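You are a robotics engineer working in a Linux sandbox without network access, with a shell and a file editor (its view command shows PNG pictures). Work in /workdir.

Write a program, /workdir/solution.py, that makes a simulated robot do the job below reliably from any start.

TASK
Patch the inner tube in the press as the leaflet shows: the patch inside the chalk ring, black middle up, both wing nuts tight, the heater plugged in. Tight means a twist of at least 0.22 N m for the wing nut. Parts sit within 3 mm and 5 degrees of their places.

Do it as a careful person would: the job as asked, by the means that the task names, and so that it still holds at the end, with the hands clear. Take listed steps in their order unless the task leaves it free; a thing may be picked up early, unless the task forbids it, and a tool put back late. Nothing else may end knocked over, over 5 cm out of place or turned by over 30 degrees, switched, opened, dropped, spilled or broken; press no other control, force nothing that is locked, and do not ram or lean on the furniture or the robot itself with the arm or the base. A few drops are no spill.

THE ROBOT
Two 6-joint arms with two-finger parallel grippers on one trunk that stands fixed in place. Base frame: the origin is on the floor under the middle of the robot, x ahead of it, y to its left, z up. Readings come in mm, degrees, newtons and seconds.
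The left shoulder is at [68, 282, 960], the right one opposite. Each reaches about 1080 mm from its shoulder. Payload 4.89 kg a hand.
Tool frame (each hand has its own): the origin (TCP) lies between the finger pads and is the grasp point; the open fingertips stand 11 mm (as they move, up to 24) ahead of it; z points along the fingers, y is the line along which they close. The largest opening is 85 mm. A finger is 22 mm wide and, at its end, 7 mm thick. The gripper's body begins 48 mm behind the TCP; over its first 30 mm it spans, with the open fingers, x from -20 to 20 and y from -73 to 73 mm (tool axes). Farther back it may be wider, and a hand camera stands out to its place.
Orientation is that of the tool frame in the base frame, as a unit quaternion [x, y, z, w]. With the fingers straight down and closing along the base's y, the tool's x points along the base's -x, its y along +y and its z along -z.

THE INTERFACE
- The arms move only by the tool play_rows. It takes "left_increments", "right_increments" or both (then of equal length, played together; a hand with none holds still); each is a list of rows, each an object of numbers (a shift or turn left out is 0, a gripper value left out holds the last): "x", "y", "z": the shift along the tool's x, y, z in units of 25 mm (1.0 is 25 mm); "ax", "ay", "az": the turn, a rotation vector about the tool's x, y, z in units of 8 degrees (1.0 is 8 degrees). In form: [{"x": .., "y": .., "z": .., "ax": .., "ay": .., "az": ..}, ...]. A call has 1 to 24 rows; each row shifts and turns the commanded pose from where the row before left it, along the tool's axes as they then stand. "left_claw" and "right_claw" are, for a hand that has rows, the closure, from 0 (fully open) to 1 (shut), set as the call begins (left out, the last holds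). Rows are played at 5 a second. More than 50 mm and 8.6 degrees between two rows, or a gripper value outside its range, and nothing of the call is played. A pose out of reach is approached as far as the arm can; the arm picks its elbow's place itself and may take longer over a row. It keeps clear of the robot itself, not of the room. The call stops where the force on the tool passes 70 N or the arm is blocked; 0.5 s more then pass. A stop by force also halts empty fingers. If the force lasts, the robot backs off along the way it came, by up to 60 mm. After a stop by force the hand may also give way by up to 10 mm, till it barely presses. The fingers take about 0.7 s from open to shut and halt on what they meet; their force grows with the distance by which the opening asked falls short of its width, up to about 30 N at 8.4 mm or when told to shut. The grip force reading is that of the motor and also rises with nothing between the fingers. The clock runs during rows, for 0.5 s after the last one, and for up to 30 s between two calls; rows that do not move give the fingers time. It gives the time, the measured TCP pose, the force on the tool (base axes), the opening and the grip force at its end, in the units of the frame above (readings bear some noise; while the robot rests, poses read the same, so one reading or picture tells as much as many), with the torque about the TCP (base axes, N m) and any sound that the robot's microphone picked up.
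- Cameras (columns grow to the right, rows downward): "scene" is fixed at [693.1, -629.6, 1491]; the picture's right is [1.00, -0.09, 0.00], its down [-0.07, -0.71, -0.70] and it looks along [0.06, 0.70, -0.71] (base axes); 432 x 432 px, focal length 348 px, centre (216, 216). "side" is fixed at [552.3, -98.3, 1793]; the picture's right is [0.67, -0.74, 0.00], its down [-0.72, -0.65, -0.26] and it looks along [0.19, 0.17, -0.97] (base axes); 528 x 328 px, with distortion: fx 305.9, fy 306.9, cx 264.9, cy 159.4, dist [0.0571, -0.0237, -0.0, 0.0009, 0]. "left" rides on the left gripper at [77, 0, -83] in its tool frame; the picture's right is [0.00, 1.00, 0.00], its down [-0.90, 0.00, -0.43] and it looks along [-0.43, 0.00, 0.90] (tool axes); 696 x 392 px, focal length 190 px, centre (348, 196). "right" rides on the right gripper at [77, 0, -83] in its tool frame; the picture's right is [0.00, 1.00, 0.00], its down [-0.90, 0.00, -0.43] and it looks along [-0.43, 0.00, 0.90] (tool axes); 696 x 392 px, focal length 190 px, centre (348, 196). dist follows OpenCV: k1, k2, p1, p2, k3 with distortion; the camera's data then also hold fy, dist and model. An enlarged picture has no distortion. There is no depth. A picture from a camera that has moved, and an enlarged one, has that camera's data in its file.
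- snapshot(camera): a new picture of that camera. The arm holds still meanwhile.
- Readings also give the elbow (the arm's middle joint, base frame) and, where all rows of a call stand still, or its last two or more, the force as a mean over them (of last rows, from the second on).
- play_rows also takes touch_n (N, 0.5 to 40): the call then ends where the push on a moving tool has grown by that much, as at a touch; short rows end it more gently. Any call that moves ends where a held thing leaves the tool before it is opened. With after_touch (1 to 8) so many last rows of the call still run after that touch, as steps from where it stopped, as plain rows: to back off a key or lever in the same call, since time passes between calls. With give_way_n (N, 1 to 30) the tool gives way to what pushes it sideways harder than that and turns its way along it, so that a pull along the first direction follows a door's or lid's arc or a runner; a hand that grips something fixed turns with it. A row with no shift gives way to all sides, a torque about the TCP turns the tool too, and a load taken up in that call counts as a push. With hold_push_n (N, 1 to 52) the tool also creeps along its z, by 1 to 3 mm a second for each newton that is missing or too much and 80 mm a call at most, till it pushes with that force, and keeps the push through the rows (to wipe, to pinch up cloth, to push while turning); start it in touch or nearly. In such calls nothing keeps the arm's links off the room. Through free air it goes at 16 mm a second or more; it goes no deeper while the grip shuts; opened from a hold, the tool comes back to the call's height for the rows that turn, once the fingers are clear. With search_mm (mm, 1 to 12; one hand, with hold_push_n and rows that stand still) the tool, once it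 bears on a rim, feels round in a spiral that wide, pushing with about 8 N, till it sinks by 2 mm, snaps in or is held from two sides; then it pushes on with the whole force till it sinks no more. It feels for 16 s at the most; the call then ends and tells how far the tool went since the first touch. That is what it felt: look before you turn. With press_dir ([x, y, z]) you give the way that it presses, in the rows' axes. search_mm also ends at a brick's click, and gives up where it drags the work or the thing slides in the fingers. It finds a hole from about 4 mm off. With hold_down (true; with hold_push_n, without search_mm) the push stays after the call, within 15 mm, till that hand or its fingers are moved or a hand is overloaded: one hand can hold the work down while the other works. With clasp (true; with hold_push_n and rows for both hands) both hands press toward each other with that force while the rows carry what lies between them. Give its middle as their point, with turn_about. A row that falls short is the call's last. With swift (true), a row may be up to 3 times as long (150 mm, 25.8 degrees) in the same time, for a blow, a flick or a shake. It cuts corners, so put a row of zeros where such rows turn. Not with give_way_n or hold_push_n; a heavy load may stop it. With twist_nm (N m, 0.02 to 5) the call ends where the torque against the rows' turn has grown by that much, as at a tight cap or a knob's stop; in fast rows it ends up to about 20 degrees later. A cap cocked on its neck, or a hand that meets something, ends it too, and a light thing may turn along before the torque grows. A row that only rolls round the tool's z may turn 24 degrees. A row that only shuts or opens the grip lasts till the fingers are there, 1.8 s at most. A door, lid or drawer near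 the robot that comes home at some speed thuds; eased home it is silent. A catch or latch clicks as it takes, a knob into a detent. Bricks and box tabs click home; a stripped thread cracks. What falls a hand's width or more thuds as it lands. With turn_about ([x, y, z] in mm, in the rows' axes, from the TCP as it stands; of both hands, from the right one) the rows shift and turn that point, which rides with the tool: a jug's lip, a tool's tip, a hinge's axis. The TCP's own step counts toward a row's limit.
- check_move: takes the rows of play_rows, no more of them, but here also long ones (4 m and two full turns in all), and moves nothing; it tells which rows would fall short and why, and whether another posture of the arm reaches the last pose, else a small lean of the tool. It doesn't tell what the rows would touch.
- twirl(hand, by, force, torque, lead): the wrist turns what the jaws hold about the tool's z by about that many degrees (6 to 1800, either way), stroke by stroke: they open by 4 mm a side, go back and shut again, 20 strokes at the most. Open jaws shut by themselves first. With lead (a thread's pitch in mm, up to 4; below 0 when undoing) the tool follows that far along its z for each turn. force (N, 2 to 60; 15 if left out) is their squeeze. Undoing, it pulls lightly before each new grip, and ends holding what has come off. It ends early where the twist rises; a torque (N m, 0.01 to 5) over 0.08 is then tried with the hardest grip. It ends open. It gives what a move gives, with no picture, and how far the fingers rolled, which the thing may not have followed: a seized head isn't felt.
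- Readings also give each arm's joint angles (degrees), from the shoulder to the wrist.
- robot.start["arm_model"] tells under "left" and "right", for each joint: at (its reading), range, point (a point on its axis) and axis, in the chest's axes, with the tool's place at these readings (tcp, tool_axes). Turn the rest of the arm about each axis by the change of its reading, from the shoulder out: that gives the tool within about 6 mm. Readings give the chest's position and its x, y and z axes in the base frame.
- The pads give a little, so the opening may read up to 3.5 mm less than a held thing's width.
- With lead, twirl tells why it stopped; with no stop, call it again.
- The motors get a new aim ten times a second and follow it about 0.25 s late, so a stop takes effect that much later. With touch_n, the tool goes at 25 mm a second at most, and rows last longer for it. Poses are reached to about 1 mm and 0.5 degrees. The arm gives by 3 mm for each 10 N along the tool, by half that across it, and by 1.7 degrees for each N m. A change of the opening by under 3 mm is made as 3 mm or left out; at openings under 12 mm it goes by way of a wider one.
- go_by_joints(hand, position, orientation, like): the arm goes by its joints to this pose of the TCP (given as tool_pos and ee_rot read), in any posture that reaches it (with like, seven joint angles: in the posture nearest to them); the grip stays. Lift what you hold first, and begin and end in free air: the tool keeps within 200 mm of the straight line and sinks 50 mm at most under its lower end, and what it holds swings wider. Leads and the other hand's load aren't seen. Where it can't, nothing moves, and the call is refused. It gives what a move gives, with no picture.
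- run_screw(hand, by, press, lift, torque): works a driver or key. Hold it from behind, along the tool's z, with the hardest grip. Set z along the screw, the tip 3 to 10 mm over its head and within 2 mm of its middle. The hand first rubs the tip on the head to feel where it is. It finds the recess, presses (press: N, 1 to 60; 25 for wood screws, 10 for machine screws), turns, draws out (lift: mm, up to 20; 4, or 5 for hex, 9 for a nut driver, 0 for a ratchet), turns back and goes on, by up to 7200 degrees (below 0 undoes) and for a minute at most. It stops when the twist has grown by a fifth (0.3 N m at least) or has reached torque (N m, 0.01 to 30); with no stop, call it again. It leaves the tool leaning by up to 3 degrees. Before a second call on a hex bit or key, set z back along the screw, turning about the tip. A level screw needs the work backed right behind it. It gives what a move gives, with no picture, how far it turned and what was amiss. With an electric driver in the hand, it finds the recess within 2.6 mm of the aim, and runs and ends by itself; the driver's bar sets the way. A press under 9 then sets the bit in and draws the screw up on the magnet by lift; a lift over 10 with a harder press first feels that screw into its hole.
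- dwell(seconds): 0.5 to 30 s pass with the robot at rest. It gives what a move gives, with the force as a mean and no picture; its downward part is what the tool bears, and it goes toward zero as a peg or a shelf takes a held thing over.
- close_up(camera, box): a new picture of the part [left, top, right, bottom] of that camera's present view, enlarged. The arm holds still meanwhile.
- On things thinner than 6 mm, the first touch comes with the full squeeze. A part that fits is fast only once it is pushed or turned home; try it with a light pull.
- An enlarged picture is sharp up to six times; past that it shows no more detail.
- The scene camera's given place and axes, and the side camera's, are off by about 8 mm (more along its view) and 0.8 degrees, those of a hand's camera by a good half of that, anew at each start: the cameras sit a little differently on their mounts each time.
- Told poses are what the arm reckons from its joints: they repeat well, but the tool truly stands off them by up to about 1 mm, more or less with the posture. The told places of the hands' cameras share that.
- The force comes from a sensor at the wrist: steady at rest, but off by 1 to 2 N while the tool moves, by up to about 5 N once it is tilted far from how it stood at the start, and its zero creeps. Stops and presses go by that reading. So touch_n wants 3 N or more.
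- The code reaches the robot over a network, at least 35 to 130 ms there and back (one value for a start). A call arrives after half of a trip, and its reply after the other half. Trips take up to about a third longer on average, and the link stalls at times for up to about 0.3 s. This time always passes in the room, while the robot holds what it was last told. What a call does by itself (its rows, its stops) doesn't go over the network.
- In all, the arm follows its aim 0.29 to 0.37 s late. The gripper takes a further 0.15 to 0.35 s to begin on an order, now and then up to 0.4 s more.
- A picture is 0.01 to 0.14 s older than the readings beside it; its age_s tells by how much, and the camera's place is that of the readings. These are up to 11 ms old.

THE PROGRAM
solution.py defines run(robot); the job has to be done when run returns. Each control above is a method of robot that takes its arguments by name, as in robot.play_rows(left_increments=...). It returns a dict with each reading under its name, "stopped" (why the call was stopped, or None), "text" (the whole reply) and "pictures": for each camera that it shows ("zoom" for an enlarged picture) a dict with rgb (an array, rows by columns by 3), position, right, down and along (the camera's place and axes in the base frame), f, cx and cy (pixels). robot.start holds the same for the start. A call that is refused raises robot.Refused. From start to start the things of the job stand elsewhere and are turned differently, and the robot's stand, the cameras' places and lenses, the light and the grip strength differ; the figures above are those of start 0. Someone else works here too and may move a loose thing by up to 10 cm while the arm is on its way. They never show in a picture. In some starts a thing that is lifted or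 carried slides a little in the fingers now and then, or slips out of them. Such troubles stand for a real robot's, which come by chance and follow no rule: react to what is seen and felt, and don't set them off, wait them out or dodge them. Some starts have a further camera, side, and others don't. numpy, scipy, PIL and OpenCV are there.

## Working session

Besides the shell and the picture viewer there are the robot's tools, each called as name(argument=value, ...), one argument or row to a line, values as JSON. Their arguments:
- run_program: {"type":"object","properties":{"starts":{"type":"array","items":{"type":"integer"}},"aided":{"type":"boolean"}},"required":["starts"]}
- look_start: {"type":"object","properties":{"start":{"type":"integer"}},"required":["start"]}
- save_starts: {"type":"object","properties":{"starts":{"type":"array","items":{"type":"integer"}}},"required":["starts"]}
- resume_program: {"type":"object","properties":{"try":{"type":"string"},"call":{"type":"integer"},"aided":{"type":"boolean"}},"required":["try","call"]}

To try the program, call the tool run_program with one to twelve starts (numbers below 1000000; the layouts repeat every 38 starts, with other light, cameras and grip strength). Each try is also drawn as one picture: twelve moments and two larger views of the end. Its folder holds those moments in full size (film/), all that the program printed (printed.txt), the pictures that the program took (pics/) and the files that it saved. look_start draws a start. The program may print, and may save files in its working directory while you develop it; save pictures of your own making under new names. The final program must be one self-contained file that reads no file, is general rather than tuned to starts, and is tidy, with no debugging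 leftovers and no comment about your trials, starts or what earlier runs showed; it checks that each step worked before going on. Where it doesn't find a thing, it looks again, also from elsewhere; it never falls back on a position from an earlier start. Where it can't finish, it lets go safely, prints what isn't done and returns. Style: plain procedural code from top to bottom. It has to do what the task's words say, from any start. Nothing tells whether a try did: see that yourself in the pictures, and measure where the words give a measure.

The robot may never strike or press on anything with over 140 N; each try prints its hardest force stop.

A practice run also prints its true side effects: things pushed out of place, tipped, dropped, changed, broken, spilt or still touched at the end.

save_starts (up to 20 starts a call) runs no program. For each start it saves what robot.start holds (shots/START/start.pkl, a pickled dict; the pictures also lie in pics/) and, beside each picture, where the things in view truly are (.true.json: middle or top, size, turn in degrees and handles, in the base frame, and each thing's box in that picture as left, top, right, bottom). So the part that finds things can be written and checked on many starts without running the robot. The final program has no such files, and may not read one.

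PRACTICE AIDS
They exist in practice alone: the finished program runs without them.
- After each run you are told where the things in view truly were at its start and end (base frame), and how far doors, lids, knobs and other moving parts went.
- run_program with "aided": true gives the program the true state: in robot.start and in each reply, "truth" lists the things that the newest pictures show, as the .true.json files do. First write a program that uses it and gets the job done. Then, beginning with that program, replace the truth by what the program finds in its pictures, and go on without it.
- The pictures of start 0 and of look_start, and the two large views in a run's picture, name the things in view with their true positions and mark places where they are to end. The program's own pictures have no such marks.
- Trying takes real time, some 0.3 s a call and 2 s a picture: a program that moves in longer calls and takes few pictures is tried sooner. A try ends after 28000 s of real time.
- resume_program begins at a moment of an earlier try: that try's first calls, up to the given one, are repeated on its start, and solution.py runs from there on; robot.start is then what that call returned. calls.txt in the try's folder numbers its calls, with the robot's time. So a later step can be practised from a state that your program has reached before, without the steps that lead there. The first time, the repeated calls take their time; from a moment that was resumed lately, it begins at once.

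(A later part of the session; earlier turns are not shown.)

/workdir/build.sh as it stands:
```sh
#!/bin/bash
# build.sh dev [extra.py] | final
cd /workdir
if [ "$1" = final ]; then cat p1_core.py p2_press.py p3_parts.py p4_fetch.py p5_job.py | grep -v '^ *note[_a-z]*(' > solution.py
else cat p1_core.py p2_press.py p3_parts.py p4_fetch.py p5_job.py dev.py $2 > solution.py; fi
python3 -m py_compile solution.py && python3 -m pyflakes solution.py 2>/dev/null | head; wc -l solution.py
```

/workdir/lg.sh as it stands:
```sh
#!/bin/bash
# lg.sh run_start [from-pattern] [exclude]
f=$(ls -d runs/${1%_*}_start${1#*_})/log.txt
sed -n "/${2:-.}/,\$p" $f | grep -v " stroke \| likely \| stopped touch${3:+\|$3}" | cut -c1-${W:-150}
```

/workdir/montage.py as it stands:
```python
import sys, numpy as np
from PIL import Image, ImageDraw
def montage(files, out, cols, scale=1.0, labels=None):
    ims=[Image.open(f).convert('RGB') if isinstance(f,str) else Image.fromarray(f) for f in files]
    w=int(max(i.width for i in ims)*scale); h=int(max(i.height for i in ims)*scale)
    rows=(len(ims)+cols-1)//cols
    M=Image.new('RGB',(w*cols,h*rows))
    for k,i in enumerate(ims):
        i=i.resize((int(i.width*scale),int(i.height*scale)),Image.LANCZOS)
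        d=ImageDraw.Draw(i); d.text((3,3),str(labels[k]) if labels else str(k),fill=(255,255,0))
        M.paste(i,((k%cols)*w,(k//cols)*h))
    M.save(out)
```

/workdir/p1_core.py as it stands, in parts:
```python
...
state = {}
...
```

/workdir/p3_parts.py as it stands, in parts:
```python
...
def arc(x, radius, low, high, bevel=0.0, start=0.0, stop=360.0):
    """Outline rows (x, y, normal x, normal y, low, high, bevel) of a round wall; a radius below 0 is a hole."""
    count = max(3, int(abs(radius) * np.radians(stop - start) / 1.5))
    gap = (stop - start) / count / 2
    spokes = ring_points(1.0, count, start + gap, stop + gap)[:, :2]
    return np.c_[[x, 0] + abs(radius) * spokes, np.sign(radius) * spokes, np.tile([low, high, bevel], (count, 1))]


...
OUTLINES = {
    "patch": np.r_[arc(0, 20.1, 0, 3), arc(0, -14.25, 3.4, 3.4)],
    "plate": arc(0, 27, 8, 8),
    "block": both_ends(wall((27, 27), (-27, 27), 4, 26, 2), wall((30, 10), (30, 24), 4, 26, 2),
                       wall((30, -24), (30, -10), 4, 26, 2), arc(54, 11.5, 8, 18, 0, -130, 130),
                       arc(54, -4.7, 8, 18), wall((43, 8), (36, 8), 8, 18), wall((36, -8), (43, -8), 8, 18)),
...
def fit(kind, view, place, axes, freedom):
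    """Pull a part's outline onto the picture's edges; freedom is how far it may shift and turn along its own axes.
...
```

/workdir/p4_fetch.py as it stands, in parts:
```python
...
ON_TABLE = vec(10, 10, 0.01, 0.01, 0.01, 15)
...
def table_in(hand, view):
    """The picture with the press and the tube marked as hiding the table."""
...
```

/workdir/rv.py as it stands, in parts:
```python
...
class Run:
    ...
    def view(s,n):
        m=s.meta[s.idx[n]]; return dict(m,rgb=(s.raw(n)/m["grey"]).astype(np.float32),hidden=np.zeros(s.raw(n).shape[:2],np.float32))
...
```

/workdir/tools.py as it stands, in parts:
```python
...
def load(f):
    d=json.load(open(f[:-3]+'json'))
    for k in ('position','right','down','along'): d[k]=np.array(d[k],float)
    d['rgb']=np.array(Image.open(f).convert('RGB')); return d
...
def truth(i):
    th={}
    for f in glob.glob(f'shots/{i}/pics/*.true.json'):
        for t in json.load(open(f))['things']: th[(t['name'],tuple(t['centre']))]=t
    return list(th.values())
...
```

```bash
cd /workdir && cat dev.py; cat x_flip.py; ls runs/063_start119; W=170 ./lg.sh 063_119 "STEP patch" | head -40
```

```text
import pickle, traceback, os
np.set_printoptions(precision=2,suppress=True,linewidth=200)
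NAMES={'patch':'rubber patch','plate':'mould plate','block':'heater block','bar':'clamp bar','nut':'wing nut','plug':'heater plug'}
HALF={'patch':1.5,'plate':4,'block':22,'bar':5,'nut':10,'plug':25}
def fmt(v):
    if isinstance(v,(float,np.floating)): return '%.2f'%v
    if isinstance(v,np.ndarray): return '['+' '.join(('%.2f' if abs(x)<3 else '%.1f')%x for x in v.ravel())+']'
    if isinstance(v,(list,tuple)): return '('+' '.join(fmt(x) for x in v)+')'
    return str(v)
def note(*a):
    with open('log.txt','a') as f: f.write('%.0f #%d '%(state['readings']['clock'],state.get('calls',0))+' '.join(fmt(x) for x in a)+'\n')
def note_truth(kind,ref):
    if 'truth' not in state['readings']: return
    for cam in (state.get('last_hand','right'),'scene'):
        T=[t for t in call('snapshot',camera=cam)['truth'] if NAMES[kind] in t['name']]
        if T: break
    if not T: return note('  truth',kind,'unseen')
    t=min(T,key=lambda t:np.linalg.norm(np.array(t['centre'])-ref))
    note('  truth',kind,np.array(t['centre'])-UP*HALF[kind]-ref,'yaw',t.get('yaw'),'tilt',t.get('tilt'))
def note_trace(v): state.setdefault("trace",[]).append(v)
_call=call
def call(name,**k):
    state['calls']=state.get('calls',0)+1
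    r=_call(name,**k)
    if name=='close_up': state['last_hand']=k['camera']
    if 'sound' in r['text'].lower() or 'heard' in r['text'].lower() or 'microphone' in r['text'].lower():
        note('  SOUND',[l for l in r['text'].split('\n') if any(w in l.lower() for w in('sound','heard','microphone'))][0][:150])
    return r
_look=look
def look(hand,points,most=6.0):
    v=_look(hand,points,most); v['n']=state['calls']
    with open('views.pkl','ab') as f: pickle.dump(dict({k:x for k,x in v.items() if k not in('rgb','hidden')},grey=state['grey'][hand],hand=hand,tool=tool(hand),truth=state['readings'].get('truth')),f)
    return v
_fit=fit
def fit(kind,view,place,axes,freedom,*a,**k):
    r=_fit(kind,view,place,axes,freedom,*a,**k)
    with open('fits.pkl','ab') as f: pickle.dump(dict(kind=kind,n=view.get('n'),start=(place,axes),freedom=freedom,result=r),f)
    return r
def save_state(tag):
    with open('state_%s.pkl'%tag,'wb') as f: pickle.dump({k:v for k,v in state.items() if k not in('robot','readings','survey')},f)
_run=run
def run(robot):
    try: _run(robot)
    except Exception:
        note(traceback.format_exc()); print('CRASH',traceback.format_exc()[-300:])
    save_state('end')
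def note_stack(tag=''):
    if 'truth' not in state['readings']: return
    T=call('snapshot',camera='scene')['truth']; r=np.round((state['ring']-(690,35,780))/50)*50+(690,35,780)
    note('  stack',tag,' '.join('%s%s t%s'%(k,tuple(int(c) for c in np.array(t['centre'])-r),t.get('tilt')) for k in ('patch','plate','block','bar','nut','plug') for t in T if NAMES[k] in t['name'] and np.linalg.norm((np.array(t['centre'])-r)[:2])<70).replace(', ',','))
def note_state():
    save_state(str(state['calls']))
def restore(robot,text):
    import base64
    state.update(pickle.loads(base64.b64decode(text))); state.update(robot=robot,readings=dict(robot.start),emptied={},survey=[]); state.setdefault('missed',[])

def note_crash():
    note(traceback.format_exc()[-900:])
def note_where(kind):
    if 'truth' not in state['readings']: return
    r=np.round((state['ring']-(690,35,780))/50)*50+(690,35,780)
    T=call('snapshot',camera='scene')['truth']+call('snapshot',camera=state.get('last_hand','right'))['truth']
    note('  where',kind,sorted({(tuple(int(round(c)) for c in np.array(t['centre'])-r),t.get('tilt')) for t in T if NAMES[kind] in t['name']}))

_bmu=black_middle_up
LIE=[1]
def black_middle_up(hand,place):
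    r=_bmu(hand,place); note('BLACK UP',r); note_where('patch')
    if LIE: LIE.pop(); return False
    return r
_so=swing_over
def swing_over(hand,held):
    r=_so(hand,held); note('SWUNG'); note_where('patch'); return r
def run(robot):
    begin(robot)
    try:
        find_press()
        for step in ("patch","plate"):
            note('STEP',step); stack(step); state["done"].append(step)
    except Exception: note_crash()
    let_go()
    save_state('end')
calls.txt
film
film.png
fits.pkl
log.txt
pics
printed.txt
solution.py
state_end.pkl
views.pkl
56 #32 STEP patch
63 #35 inspect right ((0.90 patch [604.4 -69.9 760.2] 7.43) (0.57 patch [610.1 -69.4 740.2] 14.78))
63 #35 grasp patch ((0.36 15 0 54.20 0) (0.40 0 0 54.17 0) (0.41 30 0 54.17 0))
65 #37 hover patch 1.00 [604.0 -70.0 760.2] [-0.38 -0.07 -0.00] 5.56
72 #42 reached [-0.60 0.78 -0.47] [-0.00 0.00 0.00] [0.40 -0.30 -0.40]
73 #43 gripped patch 40.00 [7.6] [-0.50 0.78 -0.37] [0.60 -0.20 -0.40]
76 #45 held patch 1.00 40.00 [0.38 -0.25 -0.75] [0.48 0.09 -0.04]
83 #51 lowered patch [-0.33 -0.27 0.56] 0.65 [-0.20 -0.60 1.10]
86 #54 placed patch (1.00 1.00) [-0.95 -0.21 -0.00]
86 #55 STEP plate
89 #57 inspect right ((0.90 plate [636.6 -12.3 740.2] 7.91) (0.19 plate [605.1 -68.9 740.2] 0.12))
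89 #57 grasp plate ((0.36 15 0 68.00 0) (0.40 30 0 68.00 0) (0.45 45 0 68.00 0))
92 #59 hover plate 1.00 [636.1 -12.5 740.2] [-0.46 -0.20 -0.00] 6.77
99 #64 reached [-0.90 0.06 -0.62] [-0.00 0.00 0.00] [0.00 0.60 0.00]
100 #65 gripped plate 54.00 [31.4] [-0.90 0.06 -0.42] [-0.10 0.90 1.60]
110 #72 lowered plate [0.10 0.23 -0.00] -1.08 [0.00 0.10 0.70]
114 #75 placed plate (1.00 1.00) [0.91 0.27 -0.00]
114 #75 STEP block
118 #77 inspect right ((0.88 block [673.5 133.7 740.2] 149.36) (0.24 block [742.7 57.0 740.2] 114.57))
118 #77 grasp block ((0.57 180 0 68.00 0) (0.75 0 0 68.00 0) (0.98 180 0 61.00 0))
120 #79 hover block 0.83 [672.8 133.9 740.2] [-0.71 0.27 -0.00] 0.02
125 #81 reached [0.13 -0.24 0.58] [-0.00 0.00 0.00] [-1.00 -0.10 0.00]
127 #82 gripped block 54.00 [39.8] [0.13 -0.14 0.78] [0.00 -0.10 0.30]
133 #85 held block 0.79 54.00 [0.34 -0.17 -0.24] [-0.20 -0.49 -0.14]
142 #91 lowered block [-0.38 0.27 0.06] -6.94 [0.10 0.40 -2.10]
146 #94 placed block (0.82 0.82) [-0.35 -0.25 -0.00]
146 #94 STEP bar
151 #96 inspect right ((0.81 bar [642.5 -425.2 740.2] 132.30) (0.46 fallen bar [648.1 -423.2 740.2] 132.18))
151 #96 grasp bar ((1.00 180 0 52.00 0) (1.36 180 0 45.00 0) (1.37 0 0 52.00 0))
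155 #98 hover bar 0.83 [642.5 -425.3 740.2] [-0.03 -0.03 0.00] -0.29
162 #103 reached [0.11 0.36 -0.33] [-0.00 -0.00 0.00] [-0.20 0.20 -0.30]
165 #104 gripped bar 38.00 [39.5] [0.01 0.36 -0.33] [-1.00 0.60 0.00]
170 #107 held bar 0.91 38.00 [0.01 -0.33 -0.33] [-0.18 0.15 -0.43]
176 #110 lowered bar [-0.66 0.21 -0.53] -1.95 [-0.50 0.40 -2.90]
179 #113 placed bar (0.82 0.82) [-0.31 0.45 -0.00]
179 #113 STEP wing nuts
184 #115 inspect right ((0.75 nut [543.4 -236.1 740.2] 111.72) (0.68 nut [589.4 -142.7 740.2] 162.08))
184 #115 grasp nut ((1.00 180 0 31.00 0) (1.10 0 0 31.00 0) (1.20 195 0 31.00 0))
187 #117 hover nut 0.92 [543.0 -236.4 740.2] [-0.43 -0.31 0.00] 0.36
194 #122 reached [0.34 0.00 -0.25] [-0.00 0.00 0.00] [-0.20 -0.90 -0.30]
```

```bash
cd /workdir && grep -h -A1 "BLACK UP" runs/062_*/log.txt | cut -c1-120; echo; for d in runs/063_*; do echo -n "$(basename $d) "; grep -h "placed plate\|lowered plate" $d/log.txt | cut -d' ' -f3- | cut -c1-60 | tr '\n' '|'; echo; done; grep -h "calibrate" runs/063_start119/log.txt
```

```text
86 #57 BLACK UP True
86 #59   where patch (((0 0 1) 0))
--
146 #103 BLACK UP False
146 #105   where patch ()
--
227 #166 BLACK UP True
227 #168   where patch (((0 0 1) 0))
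--
84 #54 BLACK UP True
84 #56   where patch (((0 0 1) 0))
--
142 #97 BLACK UP False
142 #99   where patch (((0 0 1) 180))
--
205 #144 BLACK UP True
205 #146   where patch (((0 0 1) 0))
--
89 #55 BLACK UP True
89 #57   where patch (((-1 0 1) 0))
--
153 #101 BLACK UP False
153 #103   where patch (((0 0 1) 180))
--
221 #151 BLACK UP True
221 #153   where patch (((-1 0 1) 0))
--
90 #57 BLACK UP True
90 #59   where patch (((0 0 1) 0))
--
156 #106 BLACK UP False
156 #108   where patch (((0 0 1) 180))
--
220 #153 BLACK UP True
220 #155   where patch (((0 1 1) 0))
--
86 #54 BLACK UP True
86 #56   where patch (((-1 0 1) 0))
--
144 #98 BLACK UP False
144 #100   where patch ()
--
203 #142 BLACK UP True
203 #144   where patch (((-1 -1 1) 0))

063_start112 lowered plate [-0.26 0.02 -0.30] -1.82 [0.00 -0.20 1.20]|placed plate (1.00 1.00) [-0.36 -0.40 -0.00]|
063_start113 lowered plate [-0.08 -0.40 -0.10] -1.82 [-0.50 -0.20 1.30]|placed plate (1.00 1.00) [-1.18 -0.71 -0.00]|
063_start114 lowered plate [0.23 0.73 -0.10] -2.05 [-0.20 0.50 1.00]|placed plate (1.00 1.00) [0.22 0.45 -0.00]|
063_start115 lowered plate [-0.39 -0.25 -0.10] -1.37 [0.30 0.60 0.30]|placed plate (0.97 0.98) [0.52 -0.06 -0.00]|
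063_start116 lowered plate [-0.46 0.23 -0.20] -2.10 [-1.00 0.30 0.60]|placed plate (1.00 1.00) [-0.92 0.47 -0.00]|
063_start117 lowered plate [0.40 -0.03 0.10] -1.79 [0.30 0.30 0.60]|placed plate (0.85 0.86) [-7.2 -0.56 0.00]|lowered plate [-0.47 -0.44 0.00] -1.58 [0.30 -0.70 0.80]|placed plate (0.91 0.90) [0.10 -0.59 -0.00]|
063_start118 lowered plate [0.07 0.08 -0.20] -1.63 [0.00 0.10 1.30]|placed plate (1.00 1.00) [-0.53 -0.06 -0.00]|
063_start119 lowered plate [0.10 0.23 -0.00] -1.08 [0.00 0.10 0.70]|placed plate (1.00 1.00) [0.91 0.27 -0.00]|
063_start120 lowered plate [0.12 0.14 -0.10] -1.21 [0.50 0.20 0.80]|placed plate (1.00 1.00) [-0.12 0.31 -0.00]|
063_start121 lowered plate [0.26 -0.25 -0.10] -1.93 [0.10 -0.40 1.10]|placed plate (1.00 1.00) [0.30 -0.53 -0.00]|
063_start122 lowered plate [-0.23 0.25 0.10] -2.05 [0.00 -0.20 1.40]|placed plate (0.99 0.98) [-0.14 0.11 -0.00]|
063_start123 lowered plate [-0.11 0.26 0.00] -2.02 [-1.10 0.40 0.50]|placed plate (0.93 0.93) [-0.35 -0.11 0.00]|
24 #15 calibrate right (5 5 5 5 5) [-2.33 -0.55 -4.7 -0.25 0.12 0.32 740.1 -165.1 780.2 -0.20] [0.09 0.17 0.46]
46 #26 calibrate left (5 5 2 5 5) [2.68 -1.44 2.94 0.01 -0.14 -0.09 739.8 -165.2 779.8 -0.17] [0.05 0.16 0.33]
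```

```bash
cd /workdir && cat t_plate2.py; echo ------; cat t_rad.py; echo ------; cat t_plate.py; echo -----; cat tools.py | head -60
```

```text
from rv import *
import rv
_p=rv.paint
for t in ('034_1','034_3','034_16','034_18','035_3','035_16','035_18'):
    R=Run(t); st=pickle.load(open(R.d+'/state_end.pkl','rb')); out=[];seen=0
    for m in R.meta:
        if not(905<m['tool'][0][2]<915 and m['n']>26 and m['truth']): continue
        T=[np.array(x['centre']) for x in m['truth'] if 'mould plate' in x['name']]
        h=m['hand']; state.update(st,done=[],nuts=[]); near=vec(*m['tool'][0][:2],740)
        if not T or np.linalg.norm((T[0]-near)[:2])>60 or T[0][2]>750 or abs(off_tube(h,T[0])[0])>30: continue
        v=table_in(h,R.view(m['n'])); r=[]
        for lc,lf in((-.2,-.2),(-.2,-.9),(-.9,-.9)):
            rv.paint=lambda k,im:(np.maximum(np.log(np.maximum(im.min(-1),0.05)),lc)*1.5).astype(np.float32)
            S=rv.sightings('plate',h,v,near,160,1.5,3)
            rv.paint=lambda k,im:(np.maximum(np.log(np.maximum(im.min(-1),0.05)),lf)*1.5).astype(np.float32)
            F=[(s[0],)+rv.fit('plate',v,s[2],np.eye(3),ON_TABLE) for s in S]
            b=max(F,key=lambda f:f[0]+f[1]); r.append('%.2f(%.1f)'%((b[0]+b[1])/2,np.linalg.norm((b[2]-T[0])[:2])))
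        print(t,m['n'],'yaw %.0f'%yaw_and_lean(m['tool'][1])[0],'off %.0f'%off_tube(h,T[0])[0],' '.join(r)); seen+=1
        if seen>=4: break
------
from rv import *
import rv
data=[]
for d in sorted(glob.glob('runs/061_*'))+sorted(glob.glob('runs/058_*')):
    R=Run(d[5:])
    best={}
    for f in R.fits:
        if f['kind']=='patch' and f['freedom'][0]==10 and (f['n'] not in best or f['result'][0]>=best[f['n']]['result'][0]): best[f['n']]=f
    for n,f in list(best.items())[:14]:
        v=R.view(n); p=f['result'][1]; P=paint('patch',v['rgb'])
        rim=sample(P,project(v,(p+UP*3+ring_points(17.0))[None])); mid=sample(P,project(v,(p+UP*3+ring_points(7.0))[None])).mean()
        if (rim>0.3).mean()>0.95 and '26' not in d: data.append((mid,v,f))
print(len(data),sorted(round(float(m),2) for m,_,_ in data if 0.02<m<0.9))
for r,lo,hi in ((19.75,0,3),(19.9,0,3),(20.0,0,3),(20.1,0,3),(20.2,0,3),(20.0,0,3.4)):
    rv.OUTLINES['patch']=np.r_[arc(0,r,lo,hi),arc(0,-14.25,3.4,3.4)]
    q=np.array([(m>0.3,fit('patch',v,f['result'][1],f['result'][2],ON_TABLE)[0]) for m,v,f in data])
    print(r,hi,'up',np.percentile(q[q[:,0]==0,1],[0,5,25,50]).round(2),'down',np.percentile(q[q[:,0]==1,1],[0,5,25,50]).round(2))
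------
from rv import *
import re,rv
rows=[]
for f in sorted(glob.glob('runs/03[4-9]*/log.txt')+glob.glob('runs/04*/log.txt')):
    for l in open(f):
        m=re.search(r'#(\d+) (placed|hover) plate \(?(\S+)',l)
        if m: rows.append((m[2],float(m[3]),f.split('/')[1],int(m[1])))
_paint=rv.paint
for what in('placed','hover'):
    print(what)
    for w,q,t,n in sorted(r for r in rows if r[0]==what)[:12]:
        R=Run(t); v=R.view(n); F=[f for f in R.fits if f['n']==n]; f=F[0]
        out=[]
        for lo in(-0.2,-0.5,-0.9):
            rv.paint=lambda k,im:(np.maximum(np.log(np.maximum(im.min(-1),0.05)),lo)*1.5).astype(np.float32)
            r=rv.fit('plate',v,*f['start'],f['freedom']); out.append('%.2f %s'%(r[0],(r[1]-f['start'][0])[:2].round(1)))
        print(t,n,q,' | '.join(out))
-----
import numpy as np, cv2, json, glob, pickle
from PIL import Image
from montage import montage
def load(f):
    d=json.load(open(f[:-3]+'json'))
    for k in ('position','right','down','along'): d[k]=np.array(d[k],float)
    d['rgb']=np.array(Image.open(f).convert('RGB')); return d
def proj(pic,P):
    d=np.asarray(P,float)-pic['position']; z=d@pic['along']
    x,y=d@pic['right']/z,d@pic['down']/z
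    if 'dist' in pic:
        k=pic['dist'];r2=x*x+y*y;s=1+k[0]*r2+k[1]*r2*r2+k[4]*r2**3
        x,y=x*s+2*k[2]*x*y+k[3]*(r2+2*x*x),y*s+k[2]*(r2+2*y*y)+2*k[3]*x*y
    return np.stack([pic['cx']+pic['f']*x,pic['cy']+pic.get('fy',pic['f'])*y],-1)
def ortho(pic,c,z,half,res):
    hx,hy=(half,half) if np.isscalar(half) else half
    xs=c[0]+np.arange(hx,-hx,-res); ys=c[1]+np.arange(hy,-hy,-res)
    X,Y=np.meshgrid(xs,ys,indexing='ij')
    uv=proj(pic,np.stack([X,Y,np.full_like(X,z)],-1)).astype(np.float32)
    return cv2.remap(pic['rgb'],uv[...,0]-0.5,uv[...,1]-0.5,cv2.INTER_LINEAR),X,Y
def truth(i):
    th={}
    for f in glob.glob(f'shots/{i}/pics/*.true.json'):
        for t in json.load(open(f))['things']: th[(t['name'],tuple(t['centre']))]=t
    return list(th.values())
def ortho2(pic,c,z,yaw,half,res,grid=10):
    a=np.radians(yaw); e1=np.array([np.cos(a),np.sin(a)]); e2=np.array([-np.sin(a),np.cos(a)])
    us=np.arange(-half[0],half[0],res); vs=np.arange(half[1],-half[1],-res)
    U,V=np.meshgrid(us,vs)
    P=np.stack([c[0]+U*e1[0]+V*e2[0],c[1]+U*e1[1]+V*e2[1],np.full_like(U,z)],-1)
    uv=proj(pic,P).astype(np.float32)
    im=cv2.remap(pic['rgb'],uv[...,0]-0.5,uv[...,1]-0.5,cv2.INTER_CUBIC)
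    if grid:
        o=im.copy()
        for g in range(-200,201,grid):
            x=int(round((g+half[0])/res)); y=int(round((half[1]-g)/res))
            cv2.line(o,(x,0),(x,im.shape[0]),(0,255,255) if g else (255,0,255),1); cv2.line(o,(0,y),(im.shape[1],y),(0,255,255) if g else (255,0,255),1)
        im=cv2.addWeighted(im,0.7,o,0.3,0)
    return im
```

```bash
cd /workdir && cat rv.py | head -40; cat > t_bias.py <<'EOF'
from rv import *
import rv, tools
data=[]
for d in sorted(glob.glob('runs/063_*'))+sorted(glob.glob('runs/058_*'))+sorted(glob.glob('runs/050_*')):
    R=Run(d[5:]); s=int(d.split('start')[1])
    T=[np.array(t['centre']) for t in tools.truth(s%38) if 'mould plate' in t['name']]
    if not T: continue
    F=[f for f in R.fits if f['kind']=='plate' and np.linalg.norm((f['result'][1]-T[0])[:2])<3 and f['result'][0]>0.85]
    if not F: continue
    f=F[-1]; data.append((s,R.view(f['n']),f,T[0]))
print(len(data))
for r,lo,hi in ((27,8,8),(27,7,8),(27,6,8),(27,4,8),(27,0,8),(27.3,8,8),(27,7.5,7.5),(27,7,7)):
    rv.OUTLINES['plate']=arc(0,r,lo,hi)
    q=np.array([np.r_[(lambda x:(x[0],*(x[1]-T)[:2]))(fit('plate',v,f['result'][1],f['result'][2],ON_TABLE))] for s,v,f,T in data])
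    print(r,lo,hi,'q',q[:,0].mean().round(2),'bias',q[:,1:].mean(0).round(2),'sd',q[:,1:].std(0).round(2))
EOF
python3 t_bias.py
```

```text
"""offline access to a run's views and fits"""
import glob,pickle,json,sys,os
import numpy as np,cv2
from PIL import Image
from montage import montage
exec(open('p1_core.py').read()+open('p2_press.py').read()+open('p3_parts.py').read()+open('p4_fetch.py').read()+open('p5_job.py').read())
np.set_printoptions(precision=2,suppress=True,linewidth=200)
def note(*a): pass
def many(f):
    out=[]
    if not os.path.exists(f): return out
    with open(f,'rb') as h:
        while True:
            try: out.append(pickle.load(h))
            except EOFError: return out
class Run:
    def __init__(s,tag):
        s.d=glob.glob('runs/'+tag.replace('_','_start') if '_start' not in tag else 'runs/'+tag)[0]
        s.meta=many(s.d+'/views.pkl'); s.fits=many(s.d+'/fits.pkl'); s.files=sorted(glob.glob(s.d+'/pics/*zoom.png'),key=lambda f:int(os.path.basename(f).split('_')[0]))
        s.idx={m['n']:k for k,m in enumerate(s.meta)}
    def raw(s,n): return np.array(Image.open(s.files[s.idx[n]]).convert('RGB'))
    def view(s,n):
        m=s.meta[s.idx[n]]; return dict(m,rgb=(s.raw(n)/m["grey"]).astype(np.float32),hidden=np.zeros(s.raw(n).shape[:2],np.float32))
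    def overlay(s,n,kind=None,pose=None,size=300):
        v=s.view(n); im=s.raw(n)
        if pose is None:
            F=[f for f in s.fits if f['n']==n]
            if not F: return cv2.resize(im,(size*696//392,size))[:,size*152//392:][:,:size].copy()
            f=max(F,key=lambda f:f['result'][0]); kind=f['kind']; pose=f['result'][1:]
        p,A=pose; px=project(v,p+silhouette(OUTLINES[kind],(v['place']-p)@A)[0]@A.T)
        mid=(px.max(0)+px.min(0))/2; h=max((px.max(0)-px.min(0)).max()/2*1.25,60); sc=size/2/h
        im=cv2.warpAffine(im,np.array([[sc,0,size/2-(mid[0]-.5)*sc],[0,sc,size/2-(mid[1]-.5)*sc]]),(size,size))
        for a in (px-mid)*sc+size/2: cv2.circle(im,tuple(int(c*16) for c in a),14,(0,255,0),-1,shift=4)
        return im
if __name__=='__main__':
    ims=[];lab=[];raw=False
    for a in sys.argv[1:]:
        if a=='raw': raw=True
        elif '_' in a: R=Run(a); t=a
        else: ims.append(R.raw(int(a)) if raw else R.overlay(int(a))); lab.append(t+' '+a)
32
27 8 8 q 0.97 bias [-0.65 -0.45] sd [0.51 0.68]
27 7 8 q 0.98 bias [-0.49 -0.39] sd [0.52 0.63]
27 6 8 q 0.99 bias [-0.37 -0.36] sd [0.49 0.6 ]
27 4 8 q 0.98 bias [-0.08 -0.26] sd [0.47 0.55]
27 0 8 q 0.79 bias [ 0.57 -0.09] sd [0.63 0.48]
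27.3 8 8 q 0.98 bias [-0.66 -0.42] sd [0.54 0.66]
27 7.5 7.5 q 0.96 bias [-0.42 -0.38] sd [0.51 0.63]
27 7 7 q 0.95 bias [-0.19 -0.32] sd [0.5  0.58]
```

```bash
cd /workdir && cat > t_bias2.py <<'EOF'
from rv import *
import rv, tools
data=[]
for d in sorted(glob.glob('runs/063_*'))+sorted(glob.glob('runs/058_*'))+sorted(glob.glob('runs/050_*'))+sorted(glob.glob('runs/051_*'))+sorted(glob.glob('runs/062_*')):
    R=Run(d[5:]); st=pickle.load(open(R.d+'/state_end.pkl','rb'))
    best={}
    for f in R.fits:
        if f['kind']=='plate' and (f['n'] not in best or f['result'][0]>best[f['n']]['result'][0]): best[f['n']]=f
    for n,f in best.items():
        v=R.view(n); state.update(st,done=['patch'],nuts=[])
        top=f['result'][1][2]>760
        if not top: v=table_in(v['hand'],v)
        row_=[]
        for lo in (8,5,4):
            rv.OUTLINES['plate']=arc(0,27,lo,8)
            x=fit('plate',v,*f['start'],f['freedom']); row_.append((x[0],*(x[1]-f['result'][1])[:2]))
        data.append((d[5:],n,top,np.array(row_)))
for top in (False,True):
    A=np.array([d[3] for d in data if d[2]==top and d[3][0,0]>0.3])
    print('top',top,len(A))
    for k in range(3): print('  q',np.percentile(A[:,k,0],[0,2,5,25,50]).round(2),'shift',A[:,k,1:].mean(0).round(2),np.abs(A[:,k,1:]).max(0).round(2))
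for d in data:
    if d[3][0,0]<0.7 or d[3][0,0]-d[3][1,0]>0.12: print(d[0],d[1],d[2],d[3][:,0].round(2))
EOF
python3 t_bias2.py
```

```text
top False 173
  q [0.31 0.39 0.43 0.67 0.93] shift [0. 0.] [0. 0.]
  q [0.3  0.41 0.45 0.66 0.98] shift [0.32 0.03] [2.17 1.68]
  q [0.28 0.37 0.44 0.65 0.96] shift [0.44 0.04] [2.8  2.25]
top True 57
  q [0.3  0.38 0.89 1.   1.  ] shift [0. 0.] [0. 0.]
  q [0.29 0.37 0.83 0.96 0.99] shift [0.53 0.07] [0.82 0.95]
  q [0.31 0.36 0.73 0.82 0.94] shift [0.59 0.08] [0.98 1.26]
063_start115 57 False [0.48 0.47 0.45]
063_start115 59 False [0.55 0.55 0.55]
063_start117 54 False [0.48 0.5  0.38]
063_start117 56 False [0.24 0.24 0.24]
063_start117 58 False [0.58 0.57 0.57]
063_start117 61 False [0.43 0.42 0.41]
063_start117 63 False [0.62 0.62 0.61]
063_start117 72 False [0.31 0.3  0.28]
063_start117 75 False [0.48 0.47 0.47]
063_start117 78 False [0.62 0.66 0.64]
063_start117 80 False [0.61 0.61 0.61]
063_start117 91 False [0.66 0.65 0.61]
063_start119 75 True [1.   0.81 0.74]
058_start108 70 True [0.32 0.29 0.31]
050_start77 54 False [0.44 0.45 0.44]
050_start77 56 False [0.54 0.5  0.5 ]
050_start79 54 False [0.24 0.23 0.25]
050_start79 56 False [0.22 0.21 0.21]
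050_start79 59 False [0.52 0.53 0.54]
050_start79 61 False [0.62 0.62 0.62]
050_start79 70 False [0.27 0.27 0.25]
050_start79 73 False [0.28 0.27 0.26]
050_start79 81 False [0.4  0.46 0.5 ]
050_start79 83 False [0.27 0.27 0.27]
050_start79 86 False [0.44 0.46 0.49]
050_start79 88 False [0.58 0.58 0.58]
050_start84 70 True [0.3  0.31 0.31]
050_start84 72 False [0.68 0.65 0.65]
050_start84 74 False [0.22 0.22 0.22]
050_start87 59 False [0.06 0.06 0.06]
051_start92 171 False [0.66 0.64 0.64]
051_start92 173 False [0.48 0.45 0.45]
051_start92 182 False [0.53 0.55 0.55]
051_start92 191 False [0.47 0.45 0.43]
051_start92 198 False [0.57 0.55 0.55]
051_start94 59 False [0.67 0.67 0.68]
051_start98 74 True [1.   0.84 0.75]
062_start1 170 False [0.41 0.4  0.4 ]
062_start1 172 False [0.57 0.57 0.57]
062_start16 148 False [0.62 0.62 0.61]
062_start16 150 False [0.6  0.58 0.58]
062_start16 159 False [0.54 0.54 0.52]
062_start16 161 False [0.23 0.24 0.23]
062_start16 163 False [0.43 0.48 0.47]
062_start16 165 False [0.37 0.37 0.36]
062_start16 173 False [0.62 0.61 0.62]
062_start16 175 False [0.59 0.59 0.59]
062_start16 184 False [0.54 0.55 0.55]
062_start16 191 False [0.54 0.59 0.62]
062_start16 193 False [0.58 0.57 0.57]
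062_start3 157 False [0.51 0.51 0.28]
062_start3 160 False [0.48 0.47 0.46]
062_start3 162 False [0.61 0.61 0.61]
062_start3 171 False [0.39 0.38 0.37]
062_start3 174 False [0.38 0.47 0.47]
062_start3 176 False [0.2  0.18 0.21]
062_start3 178 False [0.23 0.24 0.24]
062_start3 186 False [0.26 0.25 0.19]
062_start3 188 False [0.39 0.43 0.43]
062_start3 190 False [0.18 0.18 0.17]
062_start3 193 False [0.45 0.51 0.53]
062_start3 195 False [0.55 0.55 0.55]
```

```bash
cd /workdir && mkdir -p old/v6 && cp p?_*.py old/v6/ && sed -i 's/"plate": arc(0, 27, 8, 8),/"plate": arc(0, 27, 6, 8),/' p3_parts.py && grep -n '"plate": arc' p3_parts.py && ./build.sh dev
```

```text
34:    "plate": arc(0, 27, 6, 8),
1510 solution.py
```

run_program(
  starts=[124,125,126,127,128,129,130,131,132,133,134,135],
)

```text
start 124: the program ran to its end; ended at 762 s after 438 calls; force stops 0; side effects: none; picture: runs/064_start124/film.png
truly, at the start (base frame, mm): rubber patch middle [675.0, 52.0, 761.0], turned -99.0 degrees; round mould plate middle [696.0, 260.0, 744.0], turned 14.0 degrees; heater block middle [696.0, 367.0, 762.0], turned 68.0 degrees; clamp bar middle [779.0, -171.0, 745.0], turned 51.0 degrees; wing nut middle [745.0, 171.0, 750.0], turned -79.0 degrees; wing nut middle [761.0, -66.0, 750.0], turned -168.0 degrees; heater plug middle [967.0, -79.0, 749.0], turned 88.0 degrees; patch rest middle [675.0, 52.0, 750.0], turned -99.0 degrees; blue lead middle [729.0, 561.0, 743.0]; blue plug middle [826.0, 538.0, 746.0], turned -90.0 degrees; blue plug middle [826.0, 584.0, 746.0], turned -90.0 degrees
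truly, at the end (base frame, mm): rubber patch middle [840.0, 36.0, 781.0], turned -120.0 degrees; round mould plate middle [840.0, 35.0, 787.0], turned 21.0 degrees; heater block middle [840.0, 35.0, 813.0], turned 90.0 degrees; clamp bar middle [840.0, 35.0, 822.0], turned 90.0 degrees; wing nut middle [894.0, 35.0, 837.0], turned -37.0 degrees; wing nut middle [786.0, 35.0, 837.0], turned 168.0 degrees; heater plug middle [839.0, 35.0, 848.0], turned 0.0 degrees; blue lead middle [729.0, 561.0, 743.0]

start 125: the program ran to its end; ended at 818 s after 493 calls; force stops 0; side effects: none; picture: runs/064_start125/film.png
truly, at the start (base frame, mm): rubber patch middle [636.0, -28.0, 761.0], turned -125.0 degrees; round mould plate middle [666.0, -165.0, 744.0], turned -105.0 degrees; heater block middle [691.0, 125.0, 762.0], turned 47.0 degrees; clamp bar middle [687.0, -411.0, 745.0], turned -106.0 degrees; wing nut middle [606.0, -295.0, 750.0], turned 124.0 degrees; wing nut middle [731.0, -313.0, 750.0], turned 75.0 degrees; heater plug middle [953.0, -287.0, 749.0], turned 84.0 degrees; patch rest middle [636.0, -28.0, 750.0], turned -125.0 degrees; blue lead middle [679.0, 361.0, 743.0]; blue plug middle [776.0, 338.0, 746.0], turned -90.0 degrees
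truly, at the end (base frame, mm): rubber patch middle [789.0, -165.0, 781.0], turned -146.0 degrees; round mould plate middle [791.0, -165.0, 787.0], turned -114.0 degrees; heater block middle [790.0, -164.0, 813.0], turned 90.0 degrees; clamp bar middle [790.0, -165.0, 822.0], turned -90.0 degrees; wing nut middle [844.0, -165.0, 837.0], turned 161.0 degrees; wing nut middle [736.0, -165.0, 837.0], turned -16.0 degrees; heater plug middle [790.0, -165.0, 848.0], turned -1.0 degrees; orange lead middle [679.0, 459.0, 743.0]; blue lead middle [679.0, 361.0, 743.0]; orange plug middle [776.0, 436.0, 746.0], turned -90.0 degrees; orange plug middle [776.0, 482.0, 746.0], turned -90.0 degrees

start 126: the program ran to its end; ended at 784 s after 489 calls; force stops 0; side effects: none; picture: runs/064_start126/film.png
truly, at the start (base frame, mm): rubber patch middle [587.0, 41.0, 761.0], turned -109.0 degrees; round mould plate middle [584.0, -68.0, 744.0], turned -41.0 degrees; heater block middle [674.0, 148.0, 762.0], turned 173.0 degrees; clamp bar middle [749.0, -343.0, 745.0], turned -172.0 degrees; wing nut middle [606.0, -224.0, 750.0], turned 152.0 degrees; wing nut middle [611.0, -287.0, 750.0], turned -64.0 degrees; heater plug middle [863.0, -219.0, 749.0], turned 89.0 degrees; patch rest middle [587.0, 41.0, 750.0], turned -109.0 degrees
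truly, at the end (base frame, mm): rubber patch middle [740.0, -115.0, 781.0], turned -145.0 degrees; round mould plate middle [740.0, -116.0, 787.0], turned -70.0 degrees; heater block middle [740.0, -116.0, 813.0], turned 90.0 degrees; clamp bar middle [740.0, -116.0, 822.0], turned -90.0 degrees; wing nut middle [686.0, -115.0, 837.0], turned 174.0 degrees; wing nut middle [794.0, -115.0, 837.0], turned -19.0 degrees; heater plug middle [740.0, -116.0, 848.0], turned 0.0 degrees; blue lead middle [629.0, 411.0, 743.0]; orange lead middle [629.0, 509.0, 743.0]; blue plug middle [726.0, 434.0, 746.0], turned -90.0 degrees; orange plug middle [726.0, 486.0, 746.0], turned -90.0 degrees; blue plug middle [726.0, 388.0, 746.0], turned -90.0 degrees; orange plug middle [726.0, 532.0, 746.0], turned -90.0 degrees; purple plug middle [726.0, 584.0, 746.0], turned -90.0 degrees

start 127: the program ran to its end; ended at 749 s after 470 calls; force stops 0; side effects: none; picture: runs/064_start127/film.png
truly, at the start (base frame, mm): rubber patch middle [709.0, 95.0, 761.0], turned -86.0 degrees; round mould plate middle [706.0, -82.0, 744.0], turned 157.0 degrees; heater block middle [759.0, 266.0, 762.0], turned -137.0 degrees; clamp bar middle [763.0, -337.0, 745.0], turned -61.0 degrees; wing nut middle [698.0, -219.0, 750.0], turned 22.0 degrees; wing nut middle [764.0, -222.0, 750.0], turned 144.0 degrees; heater plug middle [974.0, -171.0, 749.0], turned 83.0 degrees; patch rest middle [709.0, 95.0, 750.0], turned -86.0 degrees
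truly, at the end (base frame, mm): rubber patch middle [840.0, -65.0, 781.0], turned -122.0 degrees; round mould plate middle [842.0, -66.0, 787.0], turned 146.0 degrees; heater block middle [841.0, -65.0, 813.0], turned -90.0 degrees; clamp bar middle [841.0, -66.0, 822.0], turned -90.0 degrees; wing nut middle [894.0, -65.0, 837.0], turned -38.0 degrees; wing nut middle [786.0, -65.0, 837.0], turned 151.0 degrees; heater plug middle [841.0, -65.0, 848.0], turned 0.0 degrees; blue lead middle [729.0, 461.0, 743.0]; orange lead middle [729.0, 559.0, 743.0]

start 128: the program ran to its end; ended at 732 s after 434 calls; force stops 0; side effects: none; picture: runs/064_start128/film.png
truly, at the start (base frame, mm): rubber patch middle [679.0, 35.0, 761.0], turned -103.0 degrees; round mould plate middle [901.0, 119.0, 744.0], turned -44.0 degrees; heater block middle [819.0, 330.0, 762.0], turned 128.0 degrees; clamp bar middle [864.0, -338.0, 745.0], turned 10.0 degrees; wing nut middle [745.0, -174.0, 750.0], turned 151.0 degrees; wing nut middle [715.0, -86.0, 750.0], turned -111.0 degrees; heater plug middle [958.0, -184.0, 749.0], turned 84.0 degrees; patch rest middle [679.0, 35.0, 750.0], turned -103.0 degrees; blue lead middle [729.0, 461.0, 743.0]; blue plug middle [826.0, 438.0, 746.0], turned -90.0 degrees
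truly, at the end (base frame, mm): rubber patch middle [840.0, -65.0, 781.0], turned -127.0 degrees; round mould plate middle [840.0, -66.0, 787.0], turned -10.0 degrees; heater block middle [840.0, -66.0, 813.0], turned 90.0 degrees; clamp bar middle [841.0, -64.0, 822.0], turned 90.0 degrees; wing nut middle [786.0, -65.0, 837.0], turned 158.0 degrees; wing nut middle [894.0, -65.0, 837.0], turned 165.0 degrees; heater plug middle [840.0, -66.0, 848.0], turned 0.0 degrees; blue lead middle [729.0, 461.0, 743.0]; orange lead middle [729.0, 559.0, 743.0]

start 129: the program ran to its end; ended at 696 s after 424 calls; force stops 0; side effects: none; picture: runs/064_start129/film.png
truly, at the start (base frame, mm): rubber patch middle [677.0, 23.0, 761.0], turned -68.0 degrees; round mould plate middle [686.0, 110.0, 744.0], turned -91.0 degrees; heater block middle [696.0, 246.0, 762.0], turned -3.0 degrees; clamp bar middle [715.0, -394.0, 745.0], turned -70.0 degrees; wing nut middle [624.0, -145.0, 750.0], turned 112.0 degrees; wing nut middle [641.0, -81.0, 750.0], turned 138.0 degrees; heater plug middle [909.0, -248.0, 749.0], turned 88.0 degrees; blue lead middle [679.0, 411.0, 743.0]; patch rest middle [677.0, 23.0, 750.0], turned -68.0 degrees; blue plug middle [776.0, 388.0, 746.0], turned -90.0 degrees; blue plug middle [776.0, 434.0, 746.0], turned -90.0 degrees; orange lead middle [679.0, 509.0, 743.0]; orange plug middle [776.0, 486.0, 746.0], turned -90.0 degrees
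truly, at the end (base frame, mm): rubber patch middle [789.0, -115.0, 781.0], turned -90.0 degrees; round mould plate middle [790.0, -115.0, 787.0], turned -117.0 degrees; heater block middle [789.0, -115.0, 813.0], turned 90.0 degrees; clamp bar middle [789.0, -115.0, 822.0], turned -90.0 degrees; wing nut middle [844.0, -115.0, 837.0], turned 161.0 degrees; wing nut middle [736.0, -115.0, 837.0], turned 170.0 degrees; heater plug middle [789.0, -115.0, 848.0], turned 0.0 degrees; blue lead middle [679.0, 411.0, 743.0]; orange lead middle [679.0, 509.0, 743.0]; blue plug middle [776.0, 434.0, 746.0], turned -90.0 degrees; orange plug middle [776.0, 486.0, 746.0], turned -90.0 degrees

start 130: the program ran to its end; ended at 896 s after 515 calls; force stops 0; side effects: none; picture: runs/064_start130/film.png
truly, at the start (base frame, mm): rubber patch middle [584.0, 5.0, 761.0], turned -85.0 degrees; round mould plate middle [749.0, -279.0, 744.0], turned -30.0 degrees; heater block middle [631.0, 167.0, 762.0], turned -179.0 degrees; clamp bar middle [747.0, -410.0, 745.0], turned 138.0 degrees; wing nut middle [613.0, -118.0, 750.0], turned -83.0 degrees; wing nut middle [612.0, -358.0, 750.0], turned 147.0 degrees; heater plug middle [836.0, -266.0, 749.0], turned 92.0 degrees; patch rest middle [584.0, 5.0, 750.0], turned -85.0 degrees
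truly, at the end (base frame, mm): rubber patch middle [741.0, -115.0, 781.0], turned -105.0 degrees; round mould plate middle [741.0, -115.0, 787.0], turned -53.0 degrees; heater block middle [739.0, -115.0, 813.0], turned 90.0 degrees; clamp bar middle [740.0, -116.0, 822.0], turned 90.0 degrees; wing nut middle [686.0, -115.0, 837.0], turned -18.0 degrees; wing nut middle [794.0, -115.0, 837.0], turned 159.0 degrees; heater plug middle [739.0, -115.0, 848.0], turned 0.0 degrees; blue lead middle [629.0, 411.0, 743.0]; orange lead middle [629.0, 509.0, 743.0]; blue plug middle [726.0, 434.0, 746.0], turned -90.0 degrees; orange plug middle [726.0, 486.0, 746.0], turned -90.0 degrees; blue plug middle [726.0, 388.0, 746.0], turned -90.0 degrees; orange plug middle [726.0, 532.0, 746.0], turned -90.0 degrees; purple plug middle [726.0, 584.0, 746.0], turned -90.0 degrees

start 131: the program ran to its end; ended at 756 s after 457 calls; force stops 0; side effects: none; picture: runs/064_start131/film.png
truly, at the start (base frame, mm): rubber patch middle [666.0, 31.0, 761.0], turned -100.0 degrees; round mould plate middle [695.0, 260.0, 744.0], turned 18.0 degrees; heater block middle [816.0, 305.0, 762.0], turned -81.0 degrees; clamp bar middle [977.0, -344.0, 745.0], turned 72.0 degrees; wing nut middle [811.0, -357.0, 750.0], turned -45.0 degrees; wing nut middle [675.0, -197.0, 750.0], turned -76.0 degrees; heater plug middle [961.0, -153.0, 749.0], turned 83.0 degrees; patch rest middle [666.0, 31.0, 750.0], turned -100.0 degrees
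truly, at the end (base frame, mm): rubber patch middle [840.0, -15.0, 781.0], turned -120.0 degrees; round mould plate middle [841.0, -15.0, 787.0], turned 21.0 degrees; heater block middle [840.0, -16.0, 813.0], turned -90.0 degrees; clamp bar middle [841.0, -15.0, 822.0], turned 90.0 degrees; wing nut middle [786.0, -15.0, 837.0], turned -23.0 degrees; wing nut middle [894.0, -15.0, 837.0], turned -15.0 degrees; heater plug middle [839.0, -16.0, 848.0], turned 0.0 degrees; blue lead middle [729.0, 511.0, 743.0]; orange lead middle [729.0, 609.0, 743.0]

start 132: the program ran to its end; ended at 886 s after 509 calls; force stops 0; side effects: none; picture: runs/064_start132/film.png
truly, at the start (base frame, mm): rubber patch middle [785.0, -13.0, 761.0], turned -111.0 degrees; round mould plate middle [911.0, 73.0, 744.0], turned 43.0 degrees; heater block middle [808.0, 182.0, 762.0], turned -93.0 degrees; clamp bar middle [952.0, -469.0, 745.0], turned -101.0 degrees; wing nut middle [748.0, -307.0, 750.0], turned 177.0 degrees; wing nut middle [745.0, -181.0, 750.0], turned -97.0 degrees; heater plug middle [1005.0, -309.0, 749.0], turned 87.0 degrees; blue lead middle [779.0, 361.0, 743.0]
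truly, at the end (base frame, mm): rubber patch middle [890.0, -164.0, 781.0], turned -131.0 degrees; round mould plate middle [891.0, -166.0, 787.0], turned 16.0 degrees; heater block middle [890.0, -165.0, 813.0], turned -90.0 degrees; clamp bar middle [889.0, -166.0, 822.0], turned -90.0 degrees; wing nut middle [836.0, -165.0, 837.0], turned 152.0 degrees; wing nut middle [944.0, -165.0, 837.0], turned 169.0 degrees; heater plug middle [890.0, -165.0, 849.0], turned 0.0 degrees

start 133: the program ran to its end; ended at 702 s after 407 calls; force stops 0; side effects: none; picture: runs/064_start133/film.png
truly, at the start (base frame, mm): rubber patch middle [696.0, 18.0, 761.0], turned -81.0 degrees; round mould plate middle [630.0, -128.0, 744.0], turned 136.0 degrees; heater block middle [720.0, 168.0, 762.0], turned 110.0 degrees; clamp bar middle [716.0, -457.0, 745.0], turned 84.0 degrees; wing nut middle [703.0, -344.0, 750.0], turned -30.0 degrees; wing nut middle [660.0, -285.0, 750.0], turned -54.0 degrees; heater plug middle [899.0, -240.0, 749.0], turned 96.0 degrees; patch rest middle [696.0, 18.0, 750.0], turned -81.0 degrees; blue lead middle [679.0, 361.0, 743.0]; blue plug middle [776.0, 338.0, 746.0], turned -90.0 degrees; orange lead middle [679.0, 459.0, 743.0]; blue plug middle [776.0, 384.0, 746.0], turned -90.0 degrees
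truly, at the end (base frame, mm): rubber patch middle [791.0, -165.0, 781.0], turned -103.0 degrees; round mould plate middle [791.0, -165.0, 787.0], turned 124.0 degrees; heater block middle [791.0, -164.0, 813.0], turned 90.0 degrees; clamp bar middle [790.0, -166.0, 822.0], turned 90.0 degrees; wing nut middle [844.0, -165.0, 837.0], turned -23.0 degrees; wing nut middle [736.0, -165.0, 837.0], turned -11.0 degrees; heater plug middle [791.0, -165.0, 848.0], turned 0.0 degrees; orange lead middle [679.0, 459.0, 743.0]; blue lead middle [679.0, 361.0, 743.0]; orange plug middle [776.0, 436.0, 746.0], turned -90.0 degrees; orange plug middle [776.0, 482.0, 746.0], turned -90.0 degrees

start 134: the program ran to its end; ended at 713 s after 414 calls; force stops 0; side effects: none; picture: runs/064_start134/film.png
truly, at the start (base frame, mm): rubber patch middle [587.0, 115.0, 761.0], turned -58.0 degrees; round mould plate middle [684.0, 71.0, 744.0], turned 0.0 degrees; heater block middle [660.0, 243.0, 762.0], turned -126.0 degrees; clamp bar middle [605.0, -115.0, 745.0], turned -27.0 degrees; wing nut middle [853.0, -267.0, 748.0], turned 32.0 degrees; wing nut middle [574.0, -319.0, 750.0], turned 70.0 degrees; heater plug middle [858.0, -194.0, 749.0], turned 87.0 degrees; patch rest middle [587.0, 115.0, 750.0], turned -58.0 degrees; blue lead middle [629.0, 461.0, 743.0]
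truly, at the end (base frame, mm): rubber patch middle [740.0, -65.0, 781.0], turned -96.0 degrees; round mould plate middle [741.0, -65.0, 787.0], turned 3.0 degrees; heater block middle [740.0, -64.0, 813.0], turned -90.0 degrees; clamp bar middle [740.0, -66.0, 822.0], turned -90.0 degrees; wing nut middle [686.0, -65.0, 837.0], turned -177.0 degrees; wing nut middle [794.0, -65.0, 837.0], turned -24.0 degrees; heater plug middle [740.0, -65.0, 848.0], turned 0.0 degrees; blue lead middle [629.0, 461.0, 743.0]; orange lead middle [629.0, 559.0, 743.0]; blue plug middle [726.0, 438.0, 746.0], turned -90.0 degrees; blue plug middle [726.0, 484.0, 746.0], turned -90.0 degrees; orange plug middle [726.0, 536.0, 746.0], turned -90.0 degrees; orange plug middle [726.0, 582.0, 746.0], turned -90.0 degrees

start 135: the program ran to its end; ended at 816 s after 447 calls; force stops 0; side effects: none; picture: runs/064_start135/film.png
truly, at the start (base frame, mm): rubber patch middle [685.0, 132.0, 761.0], turned -73.0 degrees; round mould plate middle [735.0, 271.0, 744.0], turned -43.0 degrees; heater block middle [656.0, 404.0, 762.0], turned 24.0 degrees; clamp bar middle [793.0, -265.0, 745.0], turned 85.0 degrees; wing nut middle [707.0, -3.0, 750.0], turned -170.0 degrees; wing nut middle [691.0, -149.0, 750.0], turned -92.0 degrees; heater plug middle [999.0, -81.0, 749.0], turned 86.0 degrees; blue lead middle [729.0, 561.0, 743.0]; blue plug middle [826.0, 538.0, 746.0], turned -90.0 degrees; patch rest middle [685.0, 132.0, 750.0], turned -73.0 degrees; blue plug middle [826.0, 584.0, 746.0], turned -90.0 degrees; orange lead middle [729.0, 659.0, 743.0]; orange plug middle [826.0, 636.0, 746.0], turned -90.0 degrees
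truly, at the end (base frame, mm): rubber patch middle [840.0, 36.0, 781.0], turned -107.0 degrees; round mould plate middle [840.0, 35.0, 787.0], turned -40.0 degrees; heater block middle [840.0, 34.0, 813.0], turned 90.0 degrees; clamp bar middle [840.0, 35.0, 822.0], turned 90.0 degrees; wing nut middle [786.0, 35.0, 837.0], turned 159.0 degrees; wing nut middle [894.0, 35.0, 837.0], turned -14.0 degrees; heater plug middle [840.0, 34.0, 848.0], turned 0.0 degrees; blue lead middle [729.0, 561.0, 743.0]
```

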